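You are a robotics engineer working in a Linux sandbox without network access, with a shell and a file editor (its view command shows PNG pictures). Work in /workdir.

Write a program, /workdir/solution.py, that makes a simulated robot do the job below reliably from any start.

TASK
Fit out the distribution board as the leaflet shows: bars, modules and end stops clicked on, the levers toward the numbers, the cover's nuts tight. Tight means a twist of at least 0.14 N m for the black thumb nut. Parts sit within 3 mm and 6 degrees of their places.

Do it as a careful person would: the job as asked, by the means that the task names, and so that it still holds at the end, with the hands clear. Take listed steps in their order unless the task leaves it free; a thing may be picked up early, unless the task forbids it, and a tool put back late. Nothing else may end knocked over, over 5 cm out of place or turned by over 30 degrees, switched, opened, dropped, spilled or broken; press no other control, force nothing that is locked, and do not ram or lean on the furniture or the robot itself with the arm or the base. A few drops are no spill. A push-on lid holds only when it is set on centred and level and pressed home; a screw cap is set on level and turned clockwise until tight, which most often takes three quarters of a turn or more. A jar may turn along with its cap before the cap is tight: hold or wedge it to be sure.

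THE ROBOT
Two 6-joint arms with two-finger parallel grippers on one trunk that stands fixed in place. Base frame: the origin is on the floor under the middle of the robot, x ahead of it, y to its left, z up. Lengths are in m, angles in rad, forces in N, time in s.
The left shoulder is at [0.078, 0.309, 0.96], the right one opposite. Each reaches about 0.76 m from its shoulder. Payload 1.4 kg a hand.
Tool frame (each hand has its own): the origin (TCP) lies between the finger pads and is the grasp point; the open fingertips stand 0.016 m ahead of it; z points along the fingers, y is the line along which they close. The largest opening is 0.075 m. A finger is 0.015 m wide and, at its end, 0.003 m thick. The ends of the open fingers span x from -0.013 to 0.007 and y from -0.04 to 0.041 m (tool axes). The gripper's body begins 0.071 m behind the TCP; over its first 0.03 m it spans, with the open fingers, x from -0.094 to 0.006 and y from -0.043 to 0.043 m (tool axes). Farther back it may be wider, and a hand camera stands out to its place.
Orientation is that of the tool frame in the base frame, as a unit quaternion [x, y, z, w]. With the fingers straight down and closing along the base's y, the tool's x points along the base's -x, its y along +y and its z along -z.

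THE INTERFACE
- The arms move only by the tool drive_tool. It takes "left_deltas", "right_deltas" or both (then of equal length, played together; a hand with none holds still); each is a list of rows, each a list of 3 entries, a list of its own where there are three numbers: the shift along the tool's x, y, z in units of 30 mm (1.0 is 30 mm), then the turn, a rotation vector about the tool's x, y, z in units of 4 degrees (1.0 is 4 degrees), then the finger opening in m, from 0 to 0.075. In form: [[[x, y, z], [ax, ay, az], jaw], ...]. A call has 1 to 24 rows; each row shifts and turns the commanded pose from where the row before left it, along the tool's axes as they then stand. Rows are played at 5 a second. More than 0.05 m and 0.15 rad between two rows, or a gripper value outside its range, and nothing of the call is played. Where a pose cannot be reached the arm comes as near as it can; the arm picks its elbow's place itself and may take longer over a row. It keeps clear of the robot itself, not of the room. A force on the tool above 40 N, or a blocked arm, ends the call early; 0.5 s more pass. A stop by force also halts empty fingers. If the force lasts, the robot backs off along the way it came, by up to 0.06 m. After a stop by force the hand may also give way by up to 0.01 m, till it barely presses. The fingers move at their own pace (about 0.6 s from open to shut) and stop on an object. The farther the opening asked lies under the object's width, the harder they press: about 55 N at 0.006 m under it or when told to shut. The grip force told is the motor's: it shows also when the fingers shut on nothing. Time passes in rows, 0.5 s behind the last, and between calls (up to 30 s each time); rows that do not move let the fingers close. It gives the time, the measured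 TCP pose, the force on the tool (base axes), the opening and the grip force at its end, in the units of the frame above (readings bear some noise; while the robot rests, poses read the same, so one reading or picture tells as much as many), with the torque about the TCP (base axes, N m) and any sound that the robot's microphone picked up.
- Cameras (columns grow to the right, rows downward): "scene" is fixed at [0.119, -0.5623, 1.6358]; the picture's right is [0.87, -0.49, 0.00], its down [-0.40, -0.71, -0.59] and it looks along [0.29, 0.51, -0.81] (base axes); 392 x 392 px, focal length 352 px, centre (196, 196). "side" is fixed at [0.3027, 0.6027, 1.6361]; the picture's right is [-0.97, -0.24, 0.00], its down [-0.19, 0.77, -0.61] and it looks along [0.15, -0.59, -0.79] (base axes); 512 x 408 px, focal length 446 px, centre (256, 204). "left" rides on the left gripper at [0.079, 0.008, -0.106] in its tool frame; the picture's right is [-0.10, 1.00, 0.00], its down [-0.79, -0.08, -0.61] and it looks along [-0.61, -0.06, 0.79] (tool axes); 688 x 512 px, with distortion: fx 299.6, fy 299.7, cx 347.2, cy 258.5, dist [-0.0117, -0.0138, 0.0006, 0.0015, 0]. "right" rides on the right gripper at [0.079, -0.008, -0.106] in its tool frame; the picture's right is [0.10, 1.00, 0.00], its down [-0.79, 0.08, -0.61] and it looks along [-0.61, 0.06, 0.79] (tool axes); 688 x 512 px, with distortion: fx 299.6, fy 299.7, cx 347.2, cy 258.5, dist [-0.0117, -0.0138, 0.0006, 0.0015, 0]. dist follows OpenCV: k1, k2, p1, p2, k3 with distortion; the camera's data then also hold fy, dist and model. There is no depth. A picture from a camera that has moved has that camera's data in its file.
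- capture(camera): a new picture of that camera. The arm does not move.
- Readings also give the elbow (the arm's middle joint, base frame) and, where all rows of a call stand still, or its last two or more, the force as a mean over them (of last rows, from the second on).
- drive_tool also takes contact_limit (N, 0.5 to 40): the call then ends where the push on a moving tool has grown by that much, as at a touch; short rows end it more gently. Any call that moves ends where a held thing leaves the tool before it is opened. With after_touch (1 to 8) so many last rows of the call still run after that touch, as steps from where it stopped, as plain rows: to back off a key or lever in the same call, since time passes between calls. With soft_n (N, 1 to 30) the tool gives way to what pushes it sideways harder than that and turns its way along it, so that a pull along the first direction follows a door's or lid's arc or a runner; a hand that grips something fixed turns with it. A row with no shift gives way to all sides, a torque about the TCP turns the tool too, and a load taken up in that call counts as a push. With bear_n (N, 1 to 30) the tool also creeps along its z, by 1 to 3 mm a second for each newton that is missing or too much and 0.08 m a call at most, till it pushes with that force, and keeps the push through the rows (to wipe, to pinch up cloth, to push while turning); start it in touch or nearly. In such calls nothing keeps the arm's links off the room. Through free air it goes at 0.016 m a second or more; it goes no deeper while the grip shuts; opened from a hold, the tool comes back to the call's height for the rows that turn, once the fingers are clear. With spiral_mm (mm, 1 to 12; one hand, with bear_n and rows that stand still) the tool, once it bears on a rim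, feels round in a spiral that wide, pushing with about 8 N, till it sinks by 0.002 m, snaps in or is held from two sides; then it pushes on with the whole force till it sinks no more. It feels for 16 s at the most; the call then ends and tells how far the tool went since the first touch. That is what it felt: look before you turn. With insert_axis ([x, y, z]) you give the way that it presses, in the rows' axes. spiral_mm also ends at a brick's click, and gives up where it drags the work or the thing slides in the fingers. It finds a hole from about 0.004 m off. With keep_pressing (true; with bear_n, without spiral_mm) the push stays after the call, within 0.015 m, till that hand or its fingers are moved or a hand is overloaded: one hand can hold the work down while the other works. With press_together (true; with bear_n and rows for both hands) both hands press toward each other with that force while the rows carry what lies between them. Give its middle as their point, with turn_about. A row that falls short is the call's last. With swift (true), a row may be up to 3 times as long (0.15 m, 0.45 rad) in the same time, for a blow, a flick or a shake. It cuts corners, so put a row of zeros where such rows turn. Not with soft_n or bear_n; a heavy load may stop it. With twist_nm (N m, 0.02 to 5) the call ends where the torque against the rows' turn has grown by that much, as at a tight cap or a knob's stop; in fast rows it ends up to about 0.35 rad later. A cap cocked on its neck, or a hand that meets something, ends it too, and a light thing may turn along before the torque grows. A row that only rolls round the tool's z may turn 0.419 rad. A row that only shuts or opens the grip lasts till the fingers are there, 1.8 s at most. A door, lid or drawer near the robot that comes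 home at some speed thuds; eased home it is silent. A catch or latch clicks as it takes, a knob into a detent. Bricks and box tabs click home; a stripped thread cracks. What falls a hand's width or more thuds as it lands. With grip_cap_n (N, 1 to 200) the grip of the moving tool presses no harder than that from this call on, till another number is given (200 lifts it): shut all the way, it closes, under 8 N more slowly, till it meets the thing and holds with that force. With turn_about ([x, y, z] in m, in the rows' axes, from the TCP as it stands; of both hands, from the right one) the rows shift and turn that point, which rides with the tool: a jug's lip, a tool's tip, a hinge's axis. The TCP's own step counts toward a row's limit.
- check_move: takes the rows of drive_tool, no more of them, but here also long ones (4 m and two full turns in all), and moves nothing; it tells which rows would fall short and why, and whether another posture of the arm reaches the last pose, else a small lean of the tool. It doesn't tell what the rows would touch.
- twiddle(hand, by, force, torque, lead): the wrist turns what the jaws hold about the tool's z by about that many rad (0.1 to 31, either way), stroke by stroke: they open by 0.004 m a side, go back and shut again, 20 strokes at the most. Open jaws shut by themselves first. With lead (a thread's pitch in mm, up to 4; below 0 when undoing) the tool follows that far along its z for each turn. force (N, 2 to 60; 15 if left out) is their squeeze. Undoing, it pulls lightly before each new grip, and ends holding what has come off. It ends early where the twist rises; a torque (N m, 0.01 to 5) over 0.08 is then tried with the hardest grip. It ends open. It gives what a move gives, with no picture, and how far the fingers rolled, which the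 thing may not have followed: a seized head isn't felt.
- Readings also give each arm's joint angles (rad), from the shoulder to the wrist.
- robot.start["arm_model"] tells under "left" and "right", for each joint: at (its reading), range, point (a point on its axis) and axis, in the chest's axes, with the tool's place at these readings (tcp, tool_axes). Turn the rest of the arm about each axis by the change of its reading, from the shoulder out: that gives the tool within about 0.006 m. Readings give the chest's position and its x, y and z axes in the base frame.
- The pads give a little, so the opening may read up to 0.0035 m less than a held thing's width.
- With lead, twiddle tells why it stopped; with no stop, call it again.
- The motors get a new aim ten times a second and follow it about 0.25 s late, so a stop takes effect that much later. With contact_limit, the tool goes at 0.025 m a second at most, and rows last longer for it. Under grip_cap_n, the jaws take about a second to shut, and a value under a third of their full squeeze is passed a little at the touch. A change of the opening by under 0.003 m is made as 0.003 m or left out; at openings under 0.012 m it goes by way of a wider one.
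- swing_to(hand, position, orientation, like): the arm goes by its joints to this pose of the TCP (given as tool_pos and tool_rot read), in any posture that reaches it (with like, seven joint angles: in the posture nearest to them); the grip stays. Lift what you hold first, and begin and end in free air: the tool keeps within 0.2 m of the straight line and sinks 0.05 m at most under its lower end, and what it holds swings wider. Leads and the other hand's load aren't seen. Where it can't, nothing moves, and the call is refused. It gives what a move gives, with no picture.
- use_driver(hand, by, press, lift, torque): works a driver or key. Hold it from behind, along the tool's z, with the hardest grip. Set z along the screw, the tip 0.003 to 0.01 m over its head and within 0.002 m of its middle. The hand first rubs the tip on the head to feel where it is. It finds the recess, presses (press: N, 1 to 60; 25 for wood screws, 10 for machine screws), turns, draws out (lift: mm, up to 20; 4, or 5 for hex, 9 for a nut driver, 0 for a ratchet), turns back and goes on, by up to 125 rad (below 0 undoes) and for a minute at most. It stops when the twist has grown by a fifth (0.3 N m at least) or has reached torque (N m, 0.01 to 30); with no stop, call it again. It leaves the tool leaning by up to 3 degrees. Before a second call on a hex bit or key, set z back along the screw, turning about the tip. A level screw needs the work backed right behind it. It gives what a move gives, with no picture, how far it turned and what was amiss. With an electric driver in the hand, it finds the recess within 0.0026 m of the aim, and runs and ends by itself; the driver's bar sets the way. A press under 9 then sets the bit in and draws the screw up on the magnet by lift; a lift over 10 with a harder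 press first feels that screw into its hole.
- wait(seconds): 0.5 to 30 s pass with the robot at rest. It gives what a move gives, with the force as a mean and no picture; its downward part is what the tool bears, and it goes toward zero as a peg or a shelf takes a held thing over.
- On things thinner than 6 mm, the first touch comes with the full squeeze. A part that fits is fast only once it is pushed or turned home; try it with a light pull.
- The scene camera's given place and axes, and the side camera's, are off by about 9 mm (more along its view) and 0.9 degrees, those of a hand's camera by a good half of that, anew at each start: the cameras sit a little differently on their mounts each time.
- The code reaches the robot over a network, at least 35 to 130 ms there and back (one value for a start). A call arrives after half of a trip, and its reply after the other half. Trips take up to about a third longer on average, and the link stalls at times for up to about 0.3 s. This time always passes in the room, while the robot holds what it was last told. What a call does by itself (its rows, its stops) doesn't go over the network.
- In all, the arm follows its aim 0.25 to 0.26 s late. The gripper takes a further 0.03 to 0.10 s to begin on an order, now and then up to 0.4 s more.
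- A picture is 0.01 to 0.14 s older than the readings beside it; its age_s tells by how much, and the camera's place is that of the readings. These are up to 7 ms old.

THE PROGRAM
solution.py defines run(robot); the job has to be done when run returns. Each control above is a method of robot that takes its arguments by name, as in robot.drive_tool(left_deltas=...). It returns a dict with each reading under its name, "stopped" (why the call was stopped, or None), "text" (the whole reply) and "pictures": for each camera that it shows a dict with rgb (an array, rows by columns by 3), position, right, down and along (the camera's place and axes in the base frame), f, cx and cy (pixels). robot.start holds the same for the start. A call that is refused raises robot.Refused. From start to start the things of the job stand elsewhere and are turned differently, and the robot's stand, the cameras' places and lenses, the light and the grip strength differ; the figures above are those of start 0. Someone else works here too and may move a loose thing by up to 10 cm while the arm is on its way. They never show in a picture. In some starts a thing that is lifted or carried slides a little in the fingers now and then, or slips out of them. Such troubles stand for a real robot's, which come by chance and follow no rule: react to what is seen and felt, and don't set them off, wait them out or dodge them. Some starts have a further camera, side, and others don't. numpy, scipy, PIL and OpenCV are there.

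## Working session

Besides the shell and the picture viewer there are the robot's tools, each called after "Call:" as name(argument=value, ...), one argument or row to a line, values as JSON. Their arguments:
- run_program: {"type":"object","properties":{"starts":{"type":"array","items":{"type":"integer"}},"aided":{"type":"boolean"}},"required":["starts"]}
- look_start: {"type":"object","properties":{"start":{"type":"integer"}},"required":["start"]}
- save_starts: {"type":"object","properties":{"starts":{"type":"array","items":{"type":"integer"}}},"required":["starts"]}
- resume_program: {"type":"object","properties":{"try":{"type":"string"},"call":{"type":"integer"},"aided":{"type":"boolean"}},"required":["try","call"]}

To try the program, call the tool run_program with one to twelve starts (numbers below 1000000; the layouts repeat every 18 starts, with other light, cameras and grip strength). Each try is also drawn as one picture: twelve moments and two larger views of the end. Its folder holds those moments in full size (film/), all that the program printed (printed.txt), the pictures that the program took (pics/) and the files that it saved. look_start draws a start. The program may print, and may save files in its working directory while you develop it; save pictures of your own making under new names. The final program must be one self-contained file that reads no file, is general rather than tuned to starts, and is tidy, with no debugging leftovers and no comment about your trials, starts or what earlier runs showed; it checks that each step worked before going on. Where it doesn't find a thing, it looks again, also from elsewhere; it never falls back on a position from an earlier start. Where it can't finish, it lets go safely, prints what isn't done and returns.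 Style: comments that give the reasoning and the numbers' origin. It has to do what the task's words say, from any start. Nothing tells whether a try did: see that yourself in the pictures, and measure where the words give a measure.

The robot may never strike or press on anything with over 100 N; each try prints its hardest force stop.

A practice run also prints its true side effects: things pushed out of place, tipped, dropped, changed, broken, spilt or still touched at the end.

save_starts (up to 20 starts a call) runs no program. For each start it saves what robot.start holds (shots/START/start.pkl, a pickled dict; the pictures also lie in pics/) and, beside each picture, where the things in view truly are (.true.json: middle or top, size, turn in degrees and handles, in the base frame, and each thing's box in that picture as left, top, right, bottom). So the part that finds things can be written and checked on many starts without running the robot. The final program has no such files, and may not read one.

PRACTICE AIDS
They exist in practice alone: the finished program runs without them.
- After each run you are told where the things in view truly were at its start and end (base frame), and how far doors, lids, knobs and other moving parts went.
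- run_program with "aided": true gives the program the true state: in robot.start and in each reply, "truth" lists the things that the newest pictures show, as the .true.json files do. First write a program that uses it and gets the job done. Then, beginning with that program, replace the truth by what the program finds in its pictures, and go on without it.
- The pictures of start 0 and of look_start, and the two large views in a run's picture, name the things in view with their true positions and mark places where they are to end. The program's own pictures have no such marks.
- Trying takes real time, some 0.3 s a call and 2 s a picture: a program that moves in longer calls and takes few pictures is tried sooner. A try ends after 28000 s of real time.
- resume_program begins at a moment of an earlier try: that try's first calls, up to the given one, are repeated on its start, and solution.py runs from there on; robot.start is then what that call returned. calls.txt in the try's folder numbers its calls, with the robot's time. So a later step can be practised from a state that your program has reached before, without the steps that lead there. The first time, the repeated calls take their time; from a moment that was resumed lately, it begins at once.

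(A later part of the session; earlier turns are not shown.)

View /workdir/tmp/a.png

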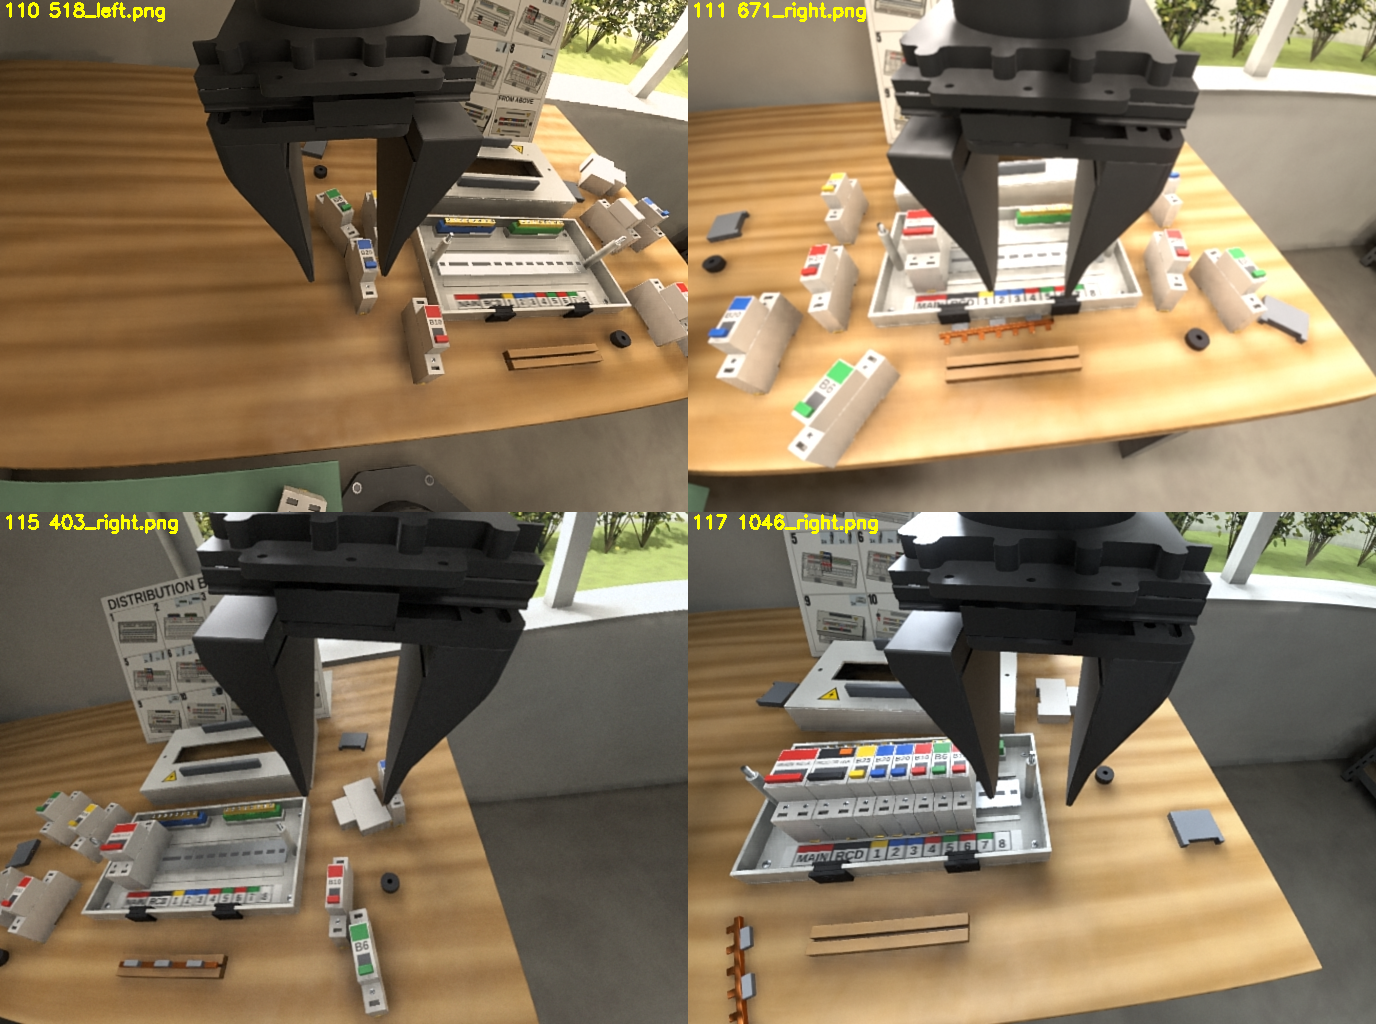

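```bash
cd /workdir && cat src/g_arm.py src/j_routes.py
```

```text
# ---------------------------------------------------------------------------
# Moving an arm
# ---------------------------------------------------------------------------
ROW_SHIFT, ROW_TURN, ROWS_PER_CALL = 0.045, 0.135, 24  # a tenth under the limits of a row
WIDE_OPEN = 0.075
STIFFNESS = np.array([80.0, 80, 80, 10, 10, 10])  # N m/rad; fits the force readings against command minus angle


class Trouble(Exception):
    """A step did not go as planned; the caller looks again and retries."""


def camera_pose(picture):
    U, _, V = np.linalg.svd(np.column_stack([picture["right"], picture["down"], picture["along"]]))
    return pose(picture["position"], U @ V)


class Lag:
    """How far the joints stop short of their commands, learnt at each move by a Kalman filter.

    The lag is a bias from the weight (6), friction against the way each joint turns (6), and a wander of the
    commanded point by about a millimetre that fades within some rows (3).
    """

    WANDER = 1.3 * MM
    USUAL = np.array([0, -5, 0, 0, 0, 0, 2.5, 15.5, 9, 9, 7, 5, 0, 0, 0]) * 1e-3
    SPREAD = np.concatenate([np.array([1.5, 5, 5, 4, 2, 2]) * 1e-3, 0.3 * USUAL[6:12], [WANDER] * 3])

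    def __init__(self, side):
        self.side = side
        self.x = self.USUAL.copy()
        self.P = np.diag(self.SPREAD ** 2)

    def effects(self, q, way):
        J = jacobian(self.side, q)
        return np.hstack([np.eye(6), np.diag(way), np.linalg.solve(J.T @ J + 1e-4 * np.eye(6), J.T)[:, :3]])

    def command(self, q, step):
        """The command that ends a step at q. A joint that hardly turns is left in the middle of its friction."""
        return q + self.effects(q, np.clip(step / 2e-3, -1, 1)) @ self.x

    def fade(self, rows, travel):
        keep = 0.9 ** (rows + 1)
        self.x[12:] *= keep
        self.P[12:] *= keep
        self.P[:, 12:] *= keep
        self.P[12:, 12:] += np.eye(3) * (1 - keep ** 2) * self.WANDER ** 2
        self.P[:6, :6] += np.diag(np.array([1, 25, 25, 16, 4, 1]) * 1e-6 * (0.01 + min(travel, 1.0)))

    def learn(self, q, command, step, last_step):
        """Only joints that turned, or that stick beyond their friction, tell anything; a brisk stop tells less."""
        off = command - self.command(q, np.zeros(6))
        use = (step * np.sign(off) > 2.5e-3) | (np.abs(off) > self.x[6:12])
        H = self.effects(q, np.sign(off))[use]
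        S = H @ self.P @ H.T + np.diag(2e-3 ** 2 + (0.15 * last_step[use]) ** 2)
        miss = (command - q)[use] - H @ self.x
        if miss @ np.linalg.solve(S, miss) < 60:  # else something was in the way
            gain = self.P @ H.T @ np.linalg.inv(S)
            self.x = np.clip(self.x + gain @ miss, self.USUAL - 3 * self.SPREAD, self.USUAL + 3 * self.SPREAD)
            self.P -= gain @ H @ self.P


class Arm:
    def __init__(self, robot, name, calibration):
        self.robot, self.name, self.calibration = robot, name, calibration
        self.side = 1 if name == "left" else -1
        self.held, self.grip = None, None  # the thing in the hand, and its pose in the tool frame
        self.first_grip, self.grip_doubt = None, 0.0  # that pose as first known, and within how many mm or degrees
        self.holding, self.closed = 0.0, 0.0  # its width, and the reading when the jaws had shut on it
        self.read(robot.start)
        self.mount = inv(forward(self.side, self.q)) @ camera_pose(robot.start["pictures"][name])
        self.aim = forward(self.side, self.q)  # the commanded pose, which the rows start from
        self.jaw = WIDE_OPEN
        self.command = self.q.copy()
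        self.adrift = False  # the commanded pose is only guessed
        self.lag = Lag(self.side)
        self.other = None
        self.clicked = False  # the last sound from a clip was its taking, not its letting go

    def read(self, reply):
        """The joint angles are told to about 1 mrad and the TCP to 0.1 mm: use both."""
        T = pose(reply[self.name + "_tool_pos"], Rotation.from_quat(reply[self.name + "_tool_rot"]).as_matrix())
        q = np.delete(reply[self.name + "_joint angles"], 2)
        weight = np.array([10.0, 10, 10, 1, 1, 1])
        J = jacobian(self.side, q) * weight[:, None]
        miss = twist_between(forward(self.side, q), T) * weight
        self.q = q + np.linalg.solve(J.T @ J + 0.3 * np.eye(6), J.T @ miss)
        self.width = reply[self.name + "_gripper_width"]
        self.force = np.array(reply[self.name + "_contact_force"])
        self.torque = np.array(reply[self.name + "_ft_torque"])
        self.carry()

    def tool(self):
        return self.calibration.tool(self.side, self.q)

    def carry(self):
        if self.held:
            self.held.T = self.tool() @ self.grip

    def has_lost(self):
        return self.held is not None and self.width < self.closed - 2.5 * MM

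    def lose_track(self):
        """A stop, or a routine of the robot's own, has moved the commanded pose to about where the tool is."""
        self.command, self.aim, self.adrift = self.q, forward(self.side, self.q), True

    def regain_track(self):
        """Rows are relative, but a swing sets the commanded pose outright. If it is refused, a later one will do."""
        T = forward(self.side, self.command)
        with contextlib.suppress(self.robot.Refused):
            self.read(self.robot.swing_to(hand=self.name, position=T[:3, 3].tolist(), like=np.insert(self.q, 2, 0).tolist(),
                                          orientation=Rotation.from_matrix(T[:3, :3]).as_quat().tolist()))
            self.aim, self.adrift = T, False

    def bodies(self, T=None, jaw=None):
        """The hand, the forearm and what is held, with the tool at T."""
        T = self.tool() if T is None else T
        held = [Body(self.held.shape, T @ self.grip)] if self.held else []
        return hand_at(self.side, T, self.width if jaw is None else jaw) + links_at(self.side, T) + held

    def set_jaw(self, opening, **options):
        self.jaw = min(opening, WIDE_OPEN)
        self.lag.fade(1, 0)
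        return play({self: [self.command]}, **options)

    def rows(self, commands, jaw):
        rows = []
        for q in commands:
            T = forward(self.side, q)
            step = inv(self.aim) @ T
            rows.append([(step[:3, 3] / 0.03).tolist(), (rotvec(step[:3, :3]) / (4 * DEG)).tolist(), float(jaw)])
            self.aim, self.command = T, q
        return rows

    def lead(self, path):
        """Commands that make the joints themselves follow a path of angles."""
        return [self.lag.command(q, q - before) for before, q in zip([self.q] + path, path)]

    def follow(self, path, free=True, **options):
        """Go along a path. Only a move that ends in free air tells the lag."""
        before = self.q
        self.lag.fade(len(path) - 1, np.abs(path[-1] - before).max())
        reply = play({self: self.lead(path)}, **options)
        if free and not self.adrift:
            self.lag.learn(self.q, self.command, self.q - before, path[-1] - ([before] + path)[-2])
        return reply

    def push(self, q, force, point):
        """How much farther than q to command each joint so that a point of the tool, held up, pushes with this force."""
        q = q + self.calibration.zeros(self.side)
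        return jacobian(self.side, q).T @ np.concatenate([force, cross(forward(self.side, q)[:3, :3] @ point, force)]) / STIFFNESS

    def motors(self, T):
        q, room = self.calibration.motors(self.side, T)
        if room < 0.005:
            raise Trouble("the %s arm cannot reach there" % self.name)
        return q

    def line(self, T, step, start=None):
        """Joint angles along the straight line from where the tool is to the pose T, a step (m) apart."""
        start = self.tool() if start is None else start
        way = twist_between(start, T)
        count = max(1, math.ceil(max(norm(way[:3]), 0.2 * norm(way[3:])) / step))
        return [self.motors(blend(start, T, (k + 1) / count)) for k in range(count)]

    def nudge(self, T, point, height=0.3):
        """Joint angles a small step nearer to T. The place of one point of the tool counts most, and the sticky
        second and fifth joints are spared where the others can do it with a slight tilt."""
        tool = self.tool()
        J = jacobian(self.side, self.q + self.calibration.zeros(self.side))
        J[:3] -= skew(tool[:3, :3] @ point) @ J[3:]
        want = np.concatenate([apply(T, point) - apply(tool, point), twist_between(tool, T)[3:]])
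        weight = np.array([1, 1, height, 0.05, 0.05, 0.05]) ** 2
        step = np.linalg.solve(J.T * weight @ J + np.diag([0, 0.15, 0.02, 0, 0.045, 0]) ** 2, J.T * weight @ want)
        return self.q + step * (1, 1, 0.75, 0.8, 1, 1)  # the third and fourth overshoot when they break loose

    def settle(self, T, tolerance, point=PAD, tries=5, height=0.3):
        """Nudge until a point of the tool is within the tolerance of its goal; a miss in height counts only in part."""
        miss = np.inf
        for attempt in range(tries + 1):
            tool, before = self.tool(), miss
            miss = max(norm((apply(T, point) - apply(tool, point)) * (1, 1, height)), 0.04 * norm(twist_between(tool, T)[3:]))
            if DEBUG and (attempt == tries and miss > tolerance or DEBUG > 1): print('   settle', attempt, (apply(tool, point) - apply(T, point)) / MM, 'miss %.1f' % (miss / MM), 'room %.2f' % self.calibration.motors(self.side, T)[1], self.force)
            if miss < tolerance or attempt == tries or min(miss, before) > 6 * MM and attempt:  # the last: it is blocked
                return miss
            self.follow(self.line(T, 5 * MM) if miss > 4 * MM else [self.nudge(T, point, height)])

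    def within_limits(self, commands):
        """The commands with further ones between them where a step would be too long for a row."""
        result, last, T = [], self.command, self.aim
        for q in commands:
            q = np.clip(q, np.maximum(LOWEST, (-9, -9, FOREARM_BEND + 0.03, -9, -9, -9)) + 0.005, HIGHEST - 0.005)
            count = 1
            while True:
                between = last + np.outer(np.arange(1, count + 1) / count, q - last)
                stack = [T] + list(forward(self.side, between))
                steps = np.array([twist_between(a, b) for a, b in zip(stack, stack[1:])])
                if np.linalg.norm(steps[:, :3], axis=1).max() < ROW_SHIFT and np.linalg.norm(steps[:, 3:], axis=1).max() < ROW_TURN:
                    break
                count += 1
            result += list(between)
            last, T = q, stack[-1]
        return result

    def picture(self):
        return self.robot.capture(camera=self.name)["pictures"][self.name]


def play(commands, **options):
    """Send lists of joint commands, one for each row, to one arm or both at once; gives the last reply.

    A stop is a trouble unless the options ask for one.
    """
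    commands = {arm: arm.within_limits(qs) for arm, qs in commands.items()}
    length, first = max(len(qs) for qs in commands.values()), next(iter(commands))
    calls = -(-length // ROWS_PER_CALL)
    for k in range(calls):
        part = range(k * length // calls, (k + 1) * length // calls)
        rows = {arm.name + "_deltas": arm.rows([qs[min(i, len(qs) - 1)] for i in part], arm.jaw)
                for arm, qs in commands.items()}
        if DEBUG: q_before = {arm: arm.q for arm in commands}
        try:
            reply = first.robot.drive_tool(**rows, **options)
        except first.robot.Refused as reason:
            for arm in commands:
                arm.lose_track()
            raise Trouble("a move was refused: %s" % reason) from None
        first.read(reply)
        first.other.read(reply)
        if DEBUG: record_move(commands, part, q_before, reply)
        for sound in re.findall("snap|pop", reply.get("heard") or ""):
            first.clicked = sound == "snap"
        short = [arm for arm in commands if any(key.startswith(arm.name) and "out of reach" in key for key in reply)]
        for arm in commands if reply["stopped"] else short:
            arm.lose_track()
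        for arm in commands:
            if arm.has_lost():
                raise Trouble("the %s has slipped from the %s hand" % (arm.held.kind.name, arm.name))
        if short:
            raise Trouble("the %s arm fell short" % short[0].name)
        if reply["stopped"] and not options:
            raise Trouble("the %s arm was stopped: %s" % (first.name, reply["stopped"]))
        if reply["stopped"]:
            break
    return reply


# ---------------------------------------------------------------------------
# Getting from one pose to another without touching anything
# ---------------------------------------------------------------------------
def height_of(bodies):
    """How far the lowest corner of some bodies is above the table."""
    return min((body.shape.corners @ body.T[2, :3]).min() + body.T[2, 3] for body in bodies) - TABLE_Z


def gap(bodies, obstacles, enough=0.03):
    return min(height_of(bodies), clearance(bodies, obstacles, enough))


def raised(arm, T, rise):
    """The pose so much higher. Where the arm is too short or too cramped for that, the hand leans as it rises."""
    pads, height = apply(T, PAD), height_of(arm.bodies(T)) + rise
    axis = unit(cross(pads - shoulder(arm.side), Z))
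    for lean in (0, 3, -3, 6, -6, 10, -10, 15, -15, 22, -22):
        leant = twisted(T, np.concatenate([rise * Z, axis * lean * DEG]), pads)
        leant = shifted(leant, max(0.0, height - height_of(arm.bodies(leant))) * Z)
        if arm.calibration.motors(arm.side, leant)[1] > 0.06:
            return leant
    raise Trouble("the %s arm cannot rise there" % arm.name)


def above(arm, T, obstacles, clear=0.014):
    """The nearest pose over T in which hand and load are clear of everything."""
    rises = np.arange(0.02, 0.13, 0.01)
    return raised(arm, T, next((rise for rise in rises if gap(arm.bodies(shifted(T, rise * Z), arm.jaw), obstacles) > clear), 0.13))


def swing(arm, a, b):
    """Joint angles on the way from a to b, a row apart, beginning and ending gently."""
    stack = forward(arm.side, a + np.outer(np.linspace(0, 1, 9), b - a))
    steps = np.array([twist_between(p, q) for p, q in zip(stack, stack[1:])])
    rows = 8 * max(np.linalg.norm(steps[:, :3], axis=1).max() / ROW_SHIFT, np.linalg.norm(steps[:, 3:], axis=1).max() / ROW_TURN)
    pace = np.concatenate([[0.5], np.ones(max(0, math.ceil(rows - 0.9))), [0.5]])
    return list(a + np.outer(np.cumsum(pace) / pace.sum(), b - a))


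def route(arm, goal, obstacles, margin=0.012):
    """Joint angles for a way to the pose: up, across and down. It crosses higher than the tallest part (76 mm), so
    that a thing which somebody has moved is not hit either."""
    start, jaw = arm.tool(), max(arm.width, arm.jaw)
    least = min(gap(arm.bodies(T, jaw), obstacles, margin) for T in (start, goal)) - 2 * MM

    def free(path, growth):
        """The gap may be as small as at the two ends, but has to grow with the distance from them."""
        for T in (arm.calibration.tool(arm.side, q) for a, b in zip(path, path[1:]) for q in ((a + b) / 2, b)):
            away = min(norm(T[:3, 3] - end[:3, 3]) for end in (start, goal))
            if gap(arm.bodies(T, jaw), obstacles, margin) < min(margin, least + growth * away):
                return False
        return True

    path = swing(arm, arm.q, arm.motors(goal))
    if len(path) <= 2 and free([arm.q] + path, 0):
        return path
    rng = np.random.default_rng(0)
    # If need be, the hand first backs off along its fingers, swings by a detour, or passes closer to things.
    for growth, detour, back, height in itertools.product((0.2, 0), (0, 0.15, 0.15, 0.3, 0.3, 0.45), (0, 0.04), (0.09, 0.12, 0.16, 0.21)):
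        with contextlib.suppress(Trouble):
            ends = start @ pose(-back * Z), goal
            over = [raised(arm, T, height - low) if (low := height_of(arm.bodies(T))) < height else T for T in ends]
            up = [arm.q] + arm.line(ends[0], 0.02) * (back > 0) + arm.line(over[0], 0.02, ends[0]) * (over[0] is not ends[0])
            down = [arm.motors(over[1])] + arm.line(goal, 0.02, over[1]) * (over[1] is not goal)
            a, b = up[-1], down[0]
            via = np.clip((a + b) / 2 + detour * rng.normal(size=6) * (1, 1, 1, 1, 0.5, 0), LOWEST + 0.3, HIGHEST - 0.3)
            across = swing(arm, a, via) + swing(arm, via, b) if detour else swing(arm, a, b)
            if free([a] + across, growth) and free(up, 0) and free(down, 0):
                return up[1:] + across + down[1:]
    raise Trouble("no free way for the %s arm" % arm.name)
```

```bash
cd /workdir && cat src/l_plan.py
```

```text
# ---------------------------------------------------------------------------
# Planning a thing's way to its seat. A thing may lie on its side, or where
# only one arm reaches, so it may have to be set down or handed over on the way.
# ---------------------------------------------------------------------------
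JAW_ROOM = 12 * MM  # how much wider than the thing the jaws are when they come and go
TIGHT_ROOM = 5 * MM  # the same in the board and wherever else there is little space
AMPLE_ROOM = 20 * MM  # and where there is plenty: far out, the hand comes down up to 5 mm off
SET_DOWN_COST, HAND_OVER_COST = 1.0, 1.2
MOST_DROP = 5 * MM
MEETING = np.array([0.38, 0.0, TABLE_Z + 0.2])  # where the hands meet: high enough to clear the board with either

# One move of a plan: what to do with which arm, the thing's pose then, the tool's pose in the thing's frame,
# the thing's width between the jaws, how much wider these are when open, and how they lean until they shut.
Step = namedtuple("Step", "verb arm T grasp width room lean")


def hand_spheres(tools, widths):
    """A few balls (centres, radii) round each of a stack of hands, for a quick test of two hands against each other."""
    finger = np.array([(0, 3, 10, 5), (-7, 4, -3, 11), (-12, 6, -20, 17), (-20, 10, -40, 24)])
    body = [(x, y, -75, 36) for x in (-20, -70) for y in (-20, 20)] + [(-44, 0, -130, 45), (-44, 0, -185, 50), (85, 0, -120, 38)]
    balls = np.vstack([finger, finger * (1, -1, 1, 1), body]) * MM
    centres = balls[:, :3] + widths[:, None, None] / 2 * np.outer([1] * 4 + [-1] * 4 + [0] * len(body), Y)
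    return np.einsum("nij,nkj->nki", tools[:, :3, :3], centres) + tools[:, None, :3, 3], balls[:, 3]


def lacking_height(hand):
    """How much higher a hand has to be for its fingertips and its body to stay above the table."""
    return max(0.0, 0.8 * MM - height_of(hand), 4 * MM - height_of(hand[2:]))


def leaning(angle):
    """A turn of the tool about its pads, toward one of the fingers."""
    return pose(PAD, rx(angle)) @ pose(-PAD)


class Planner:
    """Shortest chains over holds (an arm with a grasp). Reach is tested for all at once, room only where it matters."""

    def __init__(self, scene, thing, doubt=0.0, without=(), away_from=None):
        self.scene, self.thing, self.arms, self.away_from = scene, thing, scene.arms, away_from
        self.obstacles = [other for other in scene.others(thing) if other not in without]
        self.holder = next((arm for arm in self.arms if arm.held is thing), None)
        grasps = Grasps.of(thing.kind, not self.holder and bool(thing.T[2, 2] < -0.5))
        self.G, self.width, cost = grasps.T, grasps.width, grasps.cost
        if self.holder:
            self.G, self.width = np.vstack([self.G, [inv(self.holder.grip)]]), np.append(self.width, self.holder.holding)
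            cost = np.append(cost, 0.0)
        self.count = len(self.G)
        # After a failure some noise in the costs makes the next plan differ from the last.
        self.cost = np.tile(cost, 2) + doubt * np.random.default_rng().random(2 * self.count)
        if self.holder:
            self.cost[[self.count - 1, -1]] = np.inf

    def arm(self, hold):
        return self.arms[hold // self.count]

    def hand(self, hold, T, room=0.0, back=0.0):
        g = hold % self.count
        return hand_at(self.arm(hold).side, T @ self.G[g] @ pose(-back * Z), min(self.width[g] + room, WIDE_OPEN))

    def reach(self, T, care, way_out, chosen=None, lean=0.0):
        """The cost of each hold with the thing at each of a stack of poses. The hand has to get away by `way_out`
        too: straight up, or if that is negative back along its fingers. A tilted hand and a nearly straight elbow
        make for less exact work, which counts by `care`."""
        chosen = np.arange(self.count) if chosen is None else chosen
        tools = T[None] @ (self.G[chosen, None] @ leaning(lean))
        away = tools.copy()
        away[..., :3, 3] += way_out * (Z if way_out > 0 else tools[..., :3, 2])
        costs = np.full((2, self.count, len(T)), np.inf, np.float32)
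        for cost, arm in zip(costs, self.arms):
            room = np.minimum(*(arm.calibration.rough_motors(arm.side, poses_)[1] for poses_ in (tools, away)))
            tilt = np.arccos(np.clip(-tools[..., 2, 2], -1, 1))
            cost[chosen] = np.where(room > 0.1, care * tilt ** 2 + (4 + 14 * care) * np.maximum(0, 0.45 - room) ** 2, np.inf)
            for failed in (T for other, T in self.scene.letdowns if other is arm):
                cost[chosen] += 0.7 * np.exp(-np.square((tools - failed)[..., :3, :] * (2, 2, 2, 50)).sum((-2, -1)))
            if way_out < 0:  # each wrist stays on its own side, and above the things on the table
                wrist = tools[..., :3, 3] + tools[..., :3, :3] @ WRIST
                cost[chosen] += np.where((arm.side * (wrist[..., 1] - MEETING[1]) > 0.06) & (wrist[..., 2] > MEETING[2]), 0, np.inf)
        return costs.reshape(2 * self.count, len(T))

    def crowding(self, hold, hand, least):
        """A cost for the hand's nearness to other things; infinite under the least gap."""
        if lacking_height(hand) or gap(links_at(self.arm(hold).side, hand[2].T), self.obstacles, 6 * MM) < 5 * MM:
            return np.inf
        free = clearance(hand, self.obstacles, 10 * MM)
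        return np.inf if free < least else 0.5 * (1 - free / (10 * MM)) ** 2

    def passage(self, hold, tool, room, least):
        """The crowding of a hand that shuts or opens. Its broad fingers would pinch a thing that stands behind the one meant."""
        side, width = self.arm(hold).side, self.width[hold % self.count]
        cost = self.crowding(hold, hand_at(side, tool, width + room), least)
        return cost if cost == np.inf else max(cost, self.crowding(hold, hand_at(side, tool, width - 2 * MM), min(least, 2 * MM)))

    def access(self, hold, T, lean=0.0):
        """A cost for getting the open jaws round the thing, and how much room they can have."""
        g, side = hold % self.count, self.arm(hold).side
        tool, itself = T @ self.G[g] @ leaning(lean), [Body(self.thing.shape, T)]
        ways = [(JAW_ROOM, 2 if self.thing.flat else 0.8, 0.1 + abs(lean)), (TIGHT_ROOM, 0.8, 0.6 + abs(lean))]
        if self.thing.flat:  # jaws that lean leave less of a gap as seen from above, so they need the room most
            ways.insert(0, (AMPLE_ROOM, 2 if lean else 7, 0.0))
        # The arm is soft, so a fingertip that meets the base's floor some millimetres early just rests there.
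        for rise, (room, least, extra) in itertools.product((0,) if self.thing.flat else (1, 3), ways):
            higher = shifted(tool, rise * MM * Z)
            if not lean or clearance(hand_at(side, higher, self.width[g] + room), itself, 2 * MM) > min(least, 2) * MM / 2:
                cost = self.passage(hold, higher, room, least * MM)
                if cost < np.inf:
                    # A finger that comes down close by a module's nose may land on it.
                    cost += 1 - clearance(hand_at(side, tool, self.width[g] + AMPLE_ROOM), itself, 5 * MM) / (5 * MM)
                    return cost + extra + 0.4 * rise + 3 * self.hidden(hold, shifted(tool, 0.025 * Z), T) ** 2, room
        return np.inf, 0.0

    def hidden(self, hold, tool, T):
        """The share of the thing that others hide from the hand's camera."""
        camera, points = (tool @ self.arm(hold).mount)[:3, 3], self.thing.shape.points
        rays = apply(T, points[::max(1, len(points) // 20)]) - camera
        reach = np.linalg.norm(rays, axis=1)
        near = [other for other in self.obstacles if norm(other.middle() - camera) < other.shape.radius + reach.max()]
        return np.mean(cast(near, camera, rays / reach[:, None], TABLE)[0] < reach - 5 * MM)

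    def starts(self):
        """The cost of taking the thing from where it lies with each hold, and the manner: the lean and the jaws' room.

        The cover lies beyond the reach of an upright hand, but its thin rib lines up with leaning jaws as they shut.
        A thing that is propped up does not need jaws that slant just as it does, either.
        """
        if self.holder:
            return np.where(np.arange(2 * self.count) == (self.arms.index(self.holder) + 1) * self.count - 1, 0.0, np.inf), None
        thing = self.thing
        most = 35 if thing.shape is COVER else 0 if thing.flat else 10
        leans = np.arange(-most, most + 1, 5) * DEG
        cost = self.cost[:, None] + np.hstack([self.reach(thing.T[None], 0.3, 0.04, lean=lean) + abs(lean) for lean in leans])
        room = np.zeros(cost.shape)
        for hold, k in zip(*np.nonzero(np.isfinite(cost))):
            extra, room[hold, k] = self.access(hold, thing.T, leans[k])
            cost[hold, k] += extra
        return cost.min(1), [(leans[k], room[hold, k]) for hold, k in enumerate(cost.argmin(1))]

    def finishes(self, seat):
        """The cost of fitting the thing with each hold, and which of its like poses that is for.

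        The bars' holders are so far off that a bar may have to lean a little until it is pressed on.
        """
        leans = (0, 4, -4, 8, -8) if is_bar(self.thing) else (0,)
        targets = np.array([seat @ turn @ pose(R=ry(lean * DEG)) for turn in self.thing.kind.same for lean in leans])
        cost = self.reach(targets, 1.2, 0.04) + np.tile(np.square(leans) / 25, len(self.thing.kind.same))
        if self.thing.shape is NUT:  # there has to be room to turn it
            cost += np.max([self.reach(targets @ pose(R=rz(angle * DEG)), 1.2, 0.01) for angle in (-30, 30)], 0)
        cost[cost > cost.min(1, keepdims=True) + 1] = np.inf
        for hold, k in zip(*np.nonzero(np.isfinite(cost))):
            # The jaws' pads give by a millimetre, so a finger that laps onto a neighbour's face would catch on it.
            least = (0.3 if hold % self.count == self.count - 1 and self.holder else 1.5) * MM
            cost[hold, k] += self.crowding(hold, self.hand(hold, targets[k], -2 * MM), least) / 2
            if np.isfinite(cost[hold, k]):
                cost[hold, k] += self.crowding(hold, self.hand(hold, targets[k], TIGHT_ROOM), least - 1 * MM) / 2
        return cost.min(1), targets[cost.argmin(1)]

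    def free_places(self):
        """Spots on the bare table that suit the left arm, the right arm or both, each with its distance to the nearest thing."""
        scene = self.scene
        low, high = scene.table_low + 0.04, np.minimum(scene.table_high - 0.04, (0.2, 0.5))
        spots = np.mgrid[low[0]:high[0]:0.015, low[1]:high[1]:0.015].reshape(2, -1).T
        spots = apply(scene.base.T, np.column_stack([spots, np.zeros(len(spots))]))
        outlines = [footprint(body) for body in self.obstacles]
        free = np.array([min(-cv2.pointPolygonTest(outline, (x, y), True) for outline in outlines) for x, y, _ in spots])
        left, right = (np.linalg.norm((spots - shoulder(side))[:, :2], axis=1) for side in (1, -1))
        usable, places = (free > 0.025) & (np.minimum(left, right) < 0.56), []
        if self.away_from:
            usable &= np.linalg.norm(spots - self.away_from.middle(), axis=1) > 0.22
        for distance in (np.maximum(left, right), left, right) * 8:
            if usable.any():
                k = np.where(usable, np.minimum(free, 0.07) - 0.4 * np.maximum(0, distance - 0.42), -1).argmax()
                places.append((spots[k], free[k]))
                usable &= np.linalg.norm(spots - spots[k], axis=1) > 0.04
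        return places

    def set_downs(self):
        """Poses on the table, the cost of each hold at each, and how far the thing would drop because the fingertips
        meet the table first. Such a hold cannot take it up again."""
        kind, places, targets = self.thing.kind, self.free_places(), [None]
        costs, drops = [np.full((2 * self.count, 1), np.inf, np.float32)], [np.zeros((2 * self.count, 1), np.float32)]
        yaws = turns(2, np.arange(0, 360, 30) * DEG)
        for rest in kind.rests[kind.shape is BUSBAR:]:  # the busbar cannot stand on its pins
            drop = np.float32([lacking_height(self.hand(g, shifted(rest, TABLE_Z * Z), JAW_ROOM)) for g in range(self.count)])
            above, drop = np.nonzero(drop < MOST_DROP)[0], np.tile(drop, 2)[:, None]
            for spot, free in places if len(above) else ():
                stack = poses(spot, yaws) @ rest
                stack = stack[[clearance([Body(kind.shape, T)], self.obstacles, 0.012) >= 0.012 for T in stack]]
                targets += list(stack)
                costs.append(self.reach(stack, 0.3, 0.04, above) + np.float32(3 * max(0, 0.07 - free)) + drop / MOST_DROP)
                drops.append(drop.repeat(len(stack), 1))
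        return targets, np.hstack(costs), np.hstack(drops)

    def hand_overs(self):
        """For each pair of a left and a right grasp, the cost of holding the thing with both, and its pose then."""
        targets = poses(MEETING, Rotation.random(400, random_state=0).as_matrix()) @ pose(-self.thing.shape.middle)
        left, right = np.split(np.hstack([self.reach(part, 0.1, -0.04) for part in np.split(targets, 8)]), 2)
        centres, radii = hand_spheres(self.G, self.width + JAW_ROOM / 2)
        costs, best = np.full((self.count, self.count), np.inf, np.float32), np.zeros((self.count, self.count), int)
        for g in range(self.count):
            free = (cdist(centres[g], centres.reshape(-1, 3)).reshape(len(radii), self.count, -1) - radii).min(2)
            free = (free - radii[:, None]).min(0)
            both = left[g] + right[free > 0]
            costs[g, free > 0] = both.min(1) + 0.3 * np.maximum(0, 1 - free[free > 0] / 0.015)
            best[g, free > 0] = both.argmin(1)
        return costs, best, targets

    def hands_fit(self, a, b):
        """Whether each of two hands can come and go along its fingers while the other holds the thing."""
        here = np.eye(4)
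        return all(clearance(self.hand(moving, here, JAW_ROOM, back), self.hand(still, here), 5 * MM) > 4 * MM
                   and clearance(self.hand(moving, here, JAW_ROOM, back), [Body(self.thing.shape, here)], 3 * MM) > 2 * MM
                   for moving, still in ((a, b), (b, a)) for back in (0, 0.015, 0.035))

    def step(self, verb, hold, T, lean=0.0, room=JAW_ROOM):
        return Step(verb, self.arm(hold), T, self.G[hold % self.count], self.width[hold % self.count], room, lean)

    def plan(self, seat, park=False):
        """The cheapest steps to the seat and their cost. To park the thing, they begin by setting it down."""
        (start, manners), n = self.starts(), self.count
        finish, seats = self.finishes(seat)
        if not (np.isfinite(start).any() and np.isfinite(finish).any()):
            return [], np.inf
        first = [] if self.holder else ["pick"]
        hold = (start + finish).argmin()
        if start[hold] + finish[hold] < start.min() + finish.min() + SET_DOWN_COST and not park:
            return [self.step(verb, hold, self.thing.T, *manners[hold]) for verb in first] + [self.step("fit", hold, seats[hold])], (start + finish)[hold]
        places, on_table, drops = self.set_downs()
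        pairs, best, meetings = self.hand_overs()
        checked = set()
        for _ in range(600):
            # Costs after 0, 1, 2 and 3 changes of hold, with the way each was reached.
            levels, ways = [start], []
            for level in range(3):
                have = np.nonzero(np.isfinite(levels[-1]))[0]
                if not len(have) or (level == 2 and np.isfinite(levels[2] + finish).any()):
                    break
                put = levels[-1][have, None] + on_table[have]
                taken = np.where(drops > 0, np.float32(np.inf), on_table) + put.min(0) + np.float32(SET_DOWN_COST)
                given = np.vstack([pairs + levels[-1][n:], pairs.T + levels[-1][:n]]) + np.float32(HAND_OVER_COST)
                if park and level == 0:
                    given[:] = np.inf
                place, giver = taken.argmin(1), given.argmin(1) + n * (np.arange(2 * n) < n)
                by_table = taken.min(1) <= given.min(1)
                ways.append((np.where(by_table, have[put.argmin(0)][place], giver), np.where(by_table, place, -1)))
                levels.append(np.minimum(taken.min(1), given.min(1)) + self.cost)
            totals = np.array(levels) + finish
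            totals[:int(park)] = np.inf
            level, hold = np.unravel_index(totals.argmin(), totals.shape)
            total, steps, sound = totals[level, hold], [self.step("fit", hold, seats[hold])], True
            if not np.isfinite(total):
                break
            for before, place in ways[:level][::-1]:
                before, place = before[hold], place[hold]
                if place >= 0:
                    steps = [self.step("set down", before, places[place]), self.step("pick", hold, places[place])] + steps
                    for key in {(before, place), (hold, place)} - checked:
                        checked.add(key)
                        tool = shifted(places[place], 1.01 * drops[key] * Z) @ self.G[key[0] % n]
                        extra = self.passage(key[0], tool, JAW_ROOM, 5 * MM)
                        on_table[key] += extra
                        sound &= extra < 0.05
                else:
                    pair = min(before, hold), max(before, hold) - n
                    steps = [self.step("offer", before, meetings[best[pair]]), self.step("take", hold, meetings[best[pair]])] + steps
                    if not self.hands_fit(before, hold):
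                        pairs[pair], sound = np.inf, False
                hold = before
            if sound:
                return [self.step(verb, hold, self.thing.T, *manners[hold]) for verb in first] + steps, total
        return [], np.inf

    def way_down(self):
        """Where no chain leads on: a step that takes the thing anyhow, or lays it on a free spot just as it hangs from
        an upright hand, so that it may fall over; or None."""
        arm = self.holder
        if not arm:
            start, manners = self.starts()
            return self.step("pick", start.argmin(), self.thing.T, *manners[start.argmin()]) if start.min() < np.inf else None
        for (spot, _), yaw in itertools.product(self.free_places(), np.arange(0, 360, 30) * DEG):
            tool = pose(spot, rz(yaw) @ DOWN)
            tool = shifted(tool, (1 * MM - height_of(arm.bodies(tool))) * Z)
            if (arm.calibration.motors(arm.side, shifted(tool, 0.04 * Z))[1] > 0.15
                    and clearance(arm.bodies(tool, arm.holding + JAW_ROOM), self.obstacles) > 0.01):
                return Step("lay down", arm, tool @ arm.grip, inv(arm.grip), arm.holding, JAW_ROOM, 0.0)
        return None

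    def slides(self):
        """Level shifts along which the thing meets nothing and stays on the table."""
        thing, scene, shifts = self.thing, self.scene, []
        lifted = Body(thing.shape, shifted(thing.T, (not thing.flat) * 2 * MM * Z))
        least = min(5 * MM, clearance([lifted], self.obstacles) - 0.5 * MM)
        for angle in np.arange(0, 360, 15) * DEG + heading(scene.base.T):
            for length in (0.01, *np.arange(0.02, 0.22, 0.02)):
                moved = Body(thing.shape, shifted(lifted.T, length * rz(angle) @ X))
                inside = [(apply(inv(scene.base.T), body.middle())[:2] - scene.table_low).min() for body in (thing, moved)]
                if clearance([moved], self.obstacles) < least or inside[1] < min(inside[0], 0.04):
                    break
                shifts.append(length * rz(angle) @ X)
        return shifts

    def finger_presses(self, arm, out):
        """Poses of the shut hand with a fingertip on the thing's top, the best first. Rolled on its side, the hand
        can tilt farthest and so reach farthest, but beyond 45 degrees it is the finger's smooth back that touches."""
        thing, found = self.thing, []
        top = thing.middle() + Z * (1 - cast([thing], thing.middle() + Z, -Z[None], TABLE)[0][0])
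        ring = [7 * MM * rz(a) @ X - 1 * MM * Z for a in np.arange(6)]
        points = [top] + [top - d * out for d in np.arange(1, 6) * 8 * MM if thing.shape.depth(apply(inv(thing.T), top - d * out + ring)).max() < 0]
        tips = np.vstack([apply(finger.T, finger.shape.corners) for finger in fingers_at(FINGERS, np.eye(4), 0)])
        tips = tips[tips[:, 2] > 0.016]
        for swerve, tilt, roll in itertools.product(range(-30, 31, 15), range(0, 71, 5), range(-90, 91, 45)):
            R = rz(math.atan2(out[1], out[0]) + swerve * DEG) @ ry(-tilt * DEG) @ rz(math.pi + roll * DEG) @ DOWN
            lowest = tips[tips @ R[2] < (tips @ R[2]).min() + 0.1 * MM].mean(0)
            for point in points:
                T = pose(point - R @ lowest, R)
                room = arm.calibration.rough_motors(arm.side, T)[1]
                if room > 0.1:
                    found.append((0.3 * (tilt * DEG) ** 2 + (tilt > 45) + 4 * max(0, 0.45 - room) ** 2 + 10 * norm(point - top), T))
        return [T for _, T in sorted(found, key=lambda entry: entry[0])]

    def drag(self, steady=0.6):
        """A step that draws the thing, with a fingertip pressed on its top, to where a hand can take it, or failing
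        that a good way nearer; or None. Lest it tip, its foot has to reach `steady` times its height ahead."""
        thing = self.thing
        arm = min(self.arms, key=lambda arm: norm(thing.middle() - shoulder(arm.side)))
        out = (thing.middle() - shoulder(arm.side)) * (1, 1, 0)
        height, foot = apply(thing.T, thing.shape.corners)[:, 2].max() - TABLE_Z, footprint(thing)
        shifts = [shift for shift in (self.slides() if height < 0.04 else [])
                  if cv2.pointPolygonTest(foot, (thing.middle() + steady * height * unit(shift))[:2].tolist(), False) > 0]
        above = [g for g in range(self.count) if not lacking_height(self.hand(g, thing.T, JAW_ROOM))]
        if not (shifts and above):
            return None

        def free(T):
            hand = hand_at(arm.side, T, 0) + links_at(arm.side, T)
            return (arm.calibration.rough_motors(arm.side, T)[1] > 0.1 and gap(hand[2:], self.obstacles, 7 * MM) > 6 * MM
                    and clearance(hand[:2], self.obstacles, 4 * MM) > 3 * MM)

        presses = list(itertools.islice(filter(free, self.finger_presses(arm, unit(out))), 40))
        ends = np.array([shifted(thing.T, shift) for shift in shifts])
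        picks = self.cost[:, None] + self.reach(ends, 0.3, 0.04, np.array(above))
        options = []
        for shift, end, cost in zip(shifts, ends, picks.T):
            holds = [hold for hold in np.argsort(cost)[:10 if thing.flat else 60] if np.isfinite(cost[hold])]
            worth = min((cost[hold] + self.access(hold, end)[0] for hold in holds), default=np.inf)
            if worth < np.inf or norm(out + shift) < norm(out) - 0.03 and norm(out) > 0.56:
                options.append((min(worth, 10 * norm(out + shift)) + 3 * norm(shift), shift, end))
        for _, shift, end in sorted(options, key=lambda entry: entry[0]):
            for T in presses:
                if all(free(shifted(T, share * shift)) for share in np.arange(1, 0, -0.02 / norm(shift))):
                    return Step("drag", arm, end, inv(thing.T) @ T, 0.0, 0.0, 0.0)
        return None


def blocker_of(scene, thing):
    """The loose thing that most keeps the hands from another, which they can neither take nor drag; or None."""
    side = 1 if thing.middle()[1] > 0 else -1
    way = thing.middle() + 0.07 * unit((shoulder(side) - thing.middle()) * (1, 1, 0))
    near = [other for other in scene.things if other is not thing and not other.fitted and other.shape is not COVER
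            and norm(other.middle() - way) < 0.17]
    near.sort(key=lambda other: norm(other.middle() - way))
    for without in [[other] for other in near] + [near[:count] for count in range(2, len(near) + 1)]:
        planner = Planner(scene, thing, without=without)
        if np.isfinite(planner.starts()[0]).any() or planner.drag():
            return min(without, key=lambda other: norm(other.middle() - shoulder(side)))
    return None
```

```bash
cd /workdir && f(){ grep -v -E '^  [a-z]+ [a-z ]*\[|anchor|STATE|^SURVEY' | cut -c1-175; }; echo "### 116"; awk '/===== 9 red/{f=1} f' runs/050_start116/log.txt | f | head -50; echo "### 113"; awk '/===== 3 cable/{f=1} f' runs/050_start113/log.txt | f | head -24;  grep -E '^  cable entry' runs/050_start113/log.txt | tail -3
```

```text
### 116
===== 9 red breaker
PLAN red breaker piR40/45 fiR40/45 1.8 t=1093 call 715 cpu 237
   [look 717 right]
   locate red breaker edges 0.85/261 colours 0.91 shown 1.00 [-0.008  0.379 -0.396] [ 0.083 -0.07   0.266]
   [look 719 right]
   locate red breaker edges 0.75/209 colours 0.89 shown 0.94 [-0.199 -0.299 -0.017] [ 0.01   0.003 -0.096]
   settle 5 [ 1.586 -0.828  0.854] miss 1.9 room 0.25 [-2.1  1.4 -0.8]
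   closed 44.4 on 45.0 miss [-0.044 -1.121 -1.379]
   held red breaker edges 0.80/0 colours 0.81 shown 1.00 [-0.8 -0.  -0.6][ 0.1 -0.2 -0.1] wide 0.80 [-0.9 -0.  -0.6][-0.  -0.2 -0.2]
   [look 727 right]
PLAN red breaker fiR40/45 0.8 t=1106 call 727 cpu 238
   held red breaker edges 0.75/0 colours 0.88 shown 1.00 [-0.7 -0.1 -0.5][ 0.  -0.1 -0. ] wide 0.74 [-0.9 -0.1 -0.5][-0.1  0.1 -0.1]
   [look 729 right]
   * alike red breaker 1.63 yel 1.56 yel 1.42 blu 1.53 blu 1.42 red 1.46 gre 1.52 gre 1.41
   settle 3 [-0.308 -1.644 -1.752] miss 1.8 room 0.73 [-6.2 -1.4 -3.5]
   held red breaker edges 0.67/0 colours 0.85 shown 1.00 [-0.7  0.1 -0.7][ 0.1 -0.  -0.1] wide 0.67 [-0.8  0.1 -0.6][ 0.3 -0.  -0.1]
   [look 734 right]
   settle 4 [ 2.325 -1.103  1.519] miss 2.6 room 0.90 [-10.2  -2.6  -1.9]
   hover off [ 2.3 -2.1  9.5] turn [-0.1 -0.   0.1] F [-10.2  -2.6  -1.9] w 44.4 [ 0.488 -0.071  0.794]
   lowered off [5.7 1.4 4.4] turn [ 0.1 -0.3 -0.4] F [-1.2 -2.8  4.6] w 44.4 [ 0.492 -0.068  0.79 ] aim [0. 0.]
   pressed off [ 7.4 -0.5  4.1] turn [-0.   1.2 -0.7] F [ 0.9 -0.1  4.3] w 44.4 [ 0.493 -0.067  0.789] False
   settle 4 [ 3.315 -0.203  0.629] miss 3.3 room 0.90 [ 4.9  0.3 -1.1]
   hover off [ 3.3 -0.7  8.6] turn [-0.   0.4  0.2] F [ 4.9  0.3 -1.1] w 44.4 [ 0.489 -0.069  0.793]
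   lowered off [5.1 0.7 4.4] turn [ 0.1  0.2 -0.6] F [ 2.  -1.4  5.3] w 44.4 [ 0.491 -0.069  0.79 ] aim [-0.   0.5]
   pressed off [ 6.6 -0.6  4.2] turn [ 0.5  1.8 -0.8] F [3.6 0.9 4.3] w 44.4 [ 0.493 -0.067  0.789] False
   held red breaker edges 0.69/0 colours 0.87 shown 0.99 [-0.8  0.  -0.6][ 0.1  0.1 -0.1] wide 0.69 [-0.8  0.2 -0.7][0.6 0.2 0.2]
   [look 749 right]
   settle 4 [ 1.088 -1.546 -0.984] miss 1.9 room 0.90 [ 4.   2.  -3.1]
   hover off [ 1.1 -2.   7. ] turn [-0.3  0.5 -0. ] F [ 4.   2.  -3.1] w 44.4 [ 0.487 -0.07   0.791]
   lowered off [6.  1.8 3.7] turn [ 0.1 -0.5 -0.4] F [-8.  -2.8  4.2] w 44.4 [ 0.492 -0.067  0.79 ] aim [-0.   0.5]
   pressed off [ 7.6 -1.1  3.7] turn [ 0.2  1.  -0.8] F [-2.3 -0.6  2.3] w 44.4 [ 0.493 -0.067  0.789] False
   settle 4 [ 2.873 -0.389 -1.111] miss 2.9 room 0.90 [ 5.   0.9 -1. ]
   hover off [ 2.9 -0.9  6.9] turn [ 0.1 -0.1 -0.2] F [ 5.   0.9 -1. ] w 44.4 [ 0.488 -0.069  0.791]
   lowered off [-0.4  1.6  0.5] turn [-0.1  0.4 -0.3] F [ 1.6 -1.4  4.1] w 44.4 [ 0.486 -0.067  0.786] aim [-0.   0.5]
   pressed off [ 0.3 -0.2  0.3] turn [-0.2  1.9 -0.6] F [-3.7 -1.9  3.1] w 44.4 [ 0.487 -0.067  0.786] False
   settle 3 [2.782 1.045 5.83 ] miss 3.4 room 0.90 [ 1.3 -0.6  0.2]
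   * gripped anew off [-1.9 -1.5 -0.6] turn [-0.3  3.5 -0.4] F [-0.3  1.   0.9] w 44.4 [ 0.488 -0.067  0.788] False
   held red breaker edges 0.60/0 colours 0.75 shown 0.95 [-1.4 -2.2 -3.3][2.2 0.1 2.1] wide 0.39 [-4.6 -0.4  1. ][ 2.3 -0.1  1.4]
   [look 770 right]
   settle 4 [ 3.557 -1.173  2.046] miss 3.8 room 0.87 [ 7.1  2.8 -0.4]
   hover off [ 3.6 -2.4 10. ] turn [-0.  -0.6 -0.2] F [ 7.1  2.8 -0.4] w 44.4 [ 0.489 -0.069  0.791]
   lowered off [3.3 0.  7.1] turn [-0.  -0.3 -0.4] F [-6.8 -2.9  5.7] w 44.4 [ 0.49  -0.068  0.79 ] aim [ 0.  -0.2]
   pressed off [ 8.9 -1.3  7.5] turn [ 0.4  0.6 -1.2] F [-0.5  0.1  3.6] w 44.4 [ 0.496 -0.068  0.79 ] False
red breaker: something is in the way of the red breaker
PLAN red breaker fiR40/45 1.4 t=1170 call 779 cpu 241
   held red breaker edges 0.39/0 colours 0.68 shown 1.00 [ 0.7 -0.8  6.3][ 2.3  3.5 -0.8] wide 0.69 [ 3.2 -3.3  2.8][1.9 2.7 1. ]
   * slid [ 3.2 -3.3  2.8][1.9 2.7 1. ] 0.39 0.69
   [look 781 right]
   * alike red breaker 1.61 yel 1.53 yel 1.41 blu 1.44 blu 1.41 red 1.46 gre 1.44 gre 1.41
PLAN red breaker fiR43/45 1.3 t=1172 call 781 cpu 242
### 113
===== 3 cable entry
PLAN cable entry drR20/0! inf t=796 call 443 cpu 265
   [look 446 right]
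   locate cable entry edges 0.81/110 colours 0.86 shown 0.97 [ 0.023  0.347 -1.705] [0.044 0.074 1.165]
   settle 3 [-0.279  1.172 -0.961] miss 1.2 room 0.29 [-4.4  0.9 -1. ]
   [look 453 right]
   locate cable entry edges 0.37/146 colours 0.80 shown 1.00 [10.612 10.796 -0.16 ] [ 0.01   0.002 14.43 ]
   locate cable entry edges 0.38/140 colours 0.73 shown 1.00 [7.21  8.036 0.013] [ 0.028 -0.033  0.507]
PLAN cable entry piR30/32 seR30/32 piR0/14 fiR0/14 1.6 t=814 call 453 cpu 267
   [look 455 right]
   locate cable entry edges 0.39/102 colours 0.58 shown 1.00 [3.683 8.792 0.972] [-0.005 -0.035  0.264]
   [look 457 right]
   locate cable entry edges 0.06/96 colours 0.34 shown 1.00 [ 0.239 -0.135  0.135] [-0.005 -0.004  0.177]
   locate cable entry edges 0.43/73 colours 0.72 shown 0.88 [ 6.004 18.198  0.11 ] [ 0.026 -0.004  3.393]
cable entry: the cable entry is not where it was
cable entry: there is no way to bring the cable entry to its seat
cable entry: there is no way to bring the cable entry to its seat
cable entry: there is no way to bring the cable entry to its seat
cable entry: there is no way to bring the cable entry to its seat
cable entry: there is no way to bring the cable entry to its seat
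cable entry: there is no way to bring the cable entry to its seat
cable entry: there is no way to bring the cable entry to its seat
cable entry: there is no way to bring the cable entry to its seat
cable entry: there is no way to bring the cable entry to its seat
  cable entry [ 0.656 -0.346  0.756] 1.39
  cable entry [ 0.656 -0.346  0.756] 1.43
  cable entry [ 0.657 -0.347  0.756] 1.44
```

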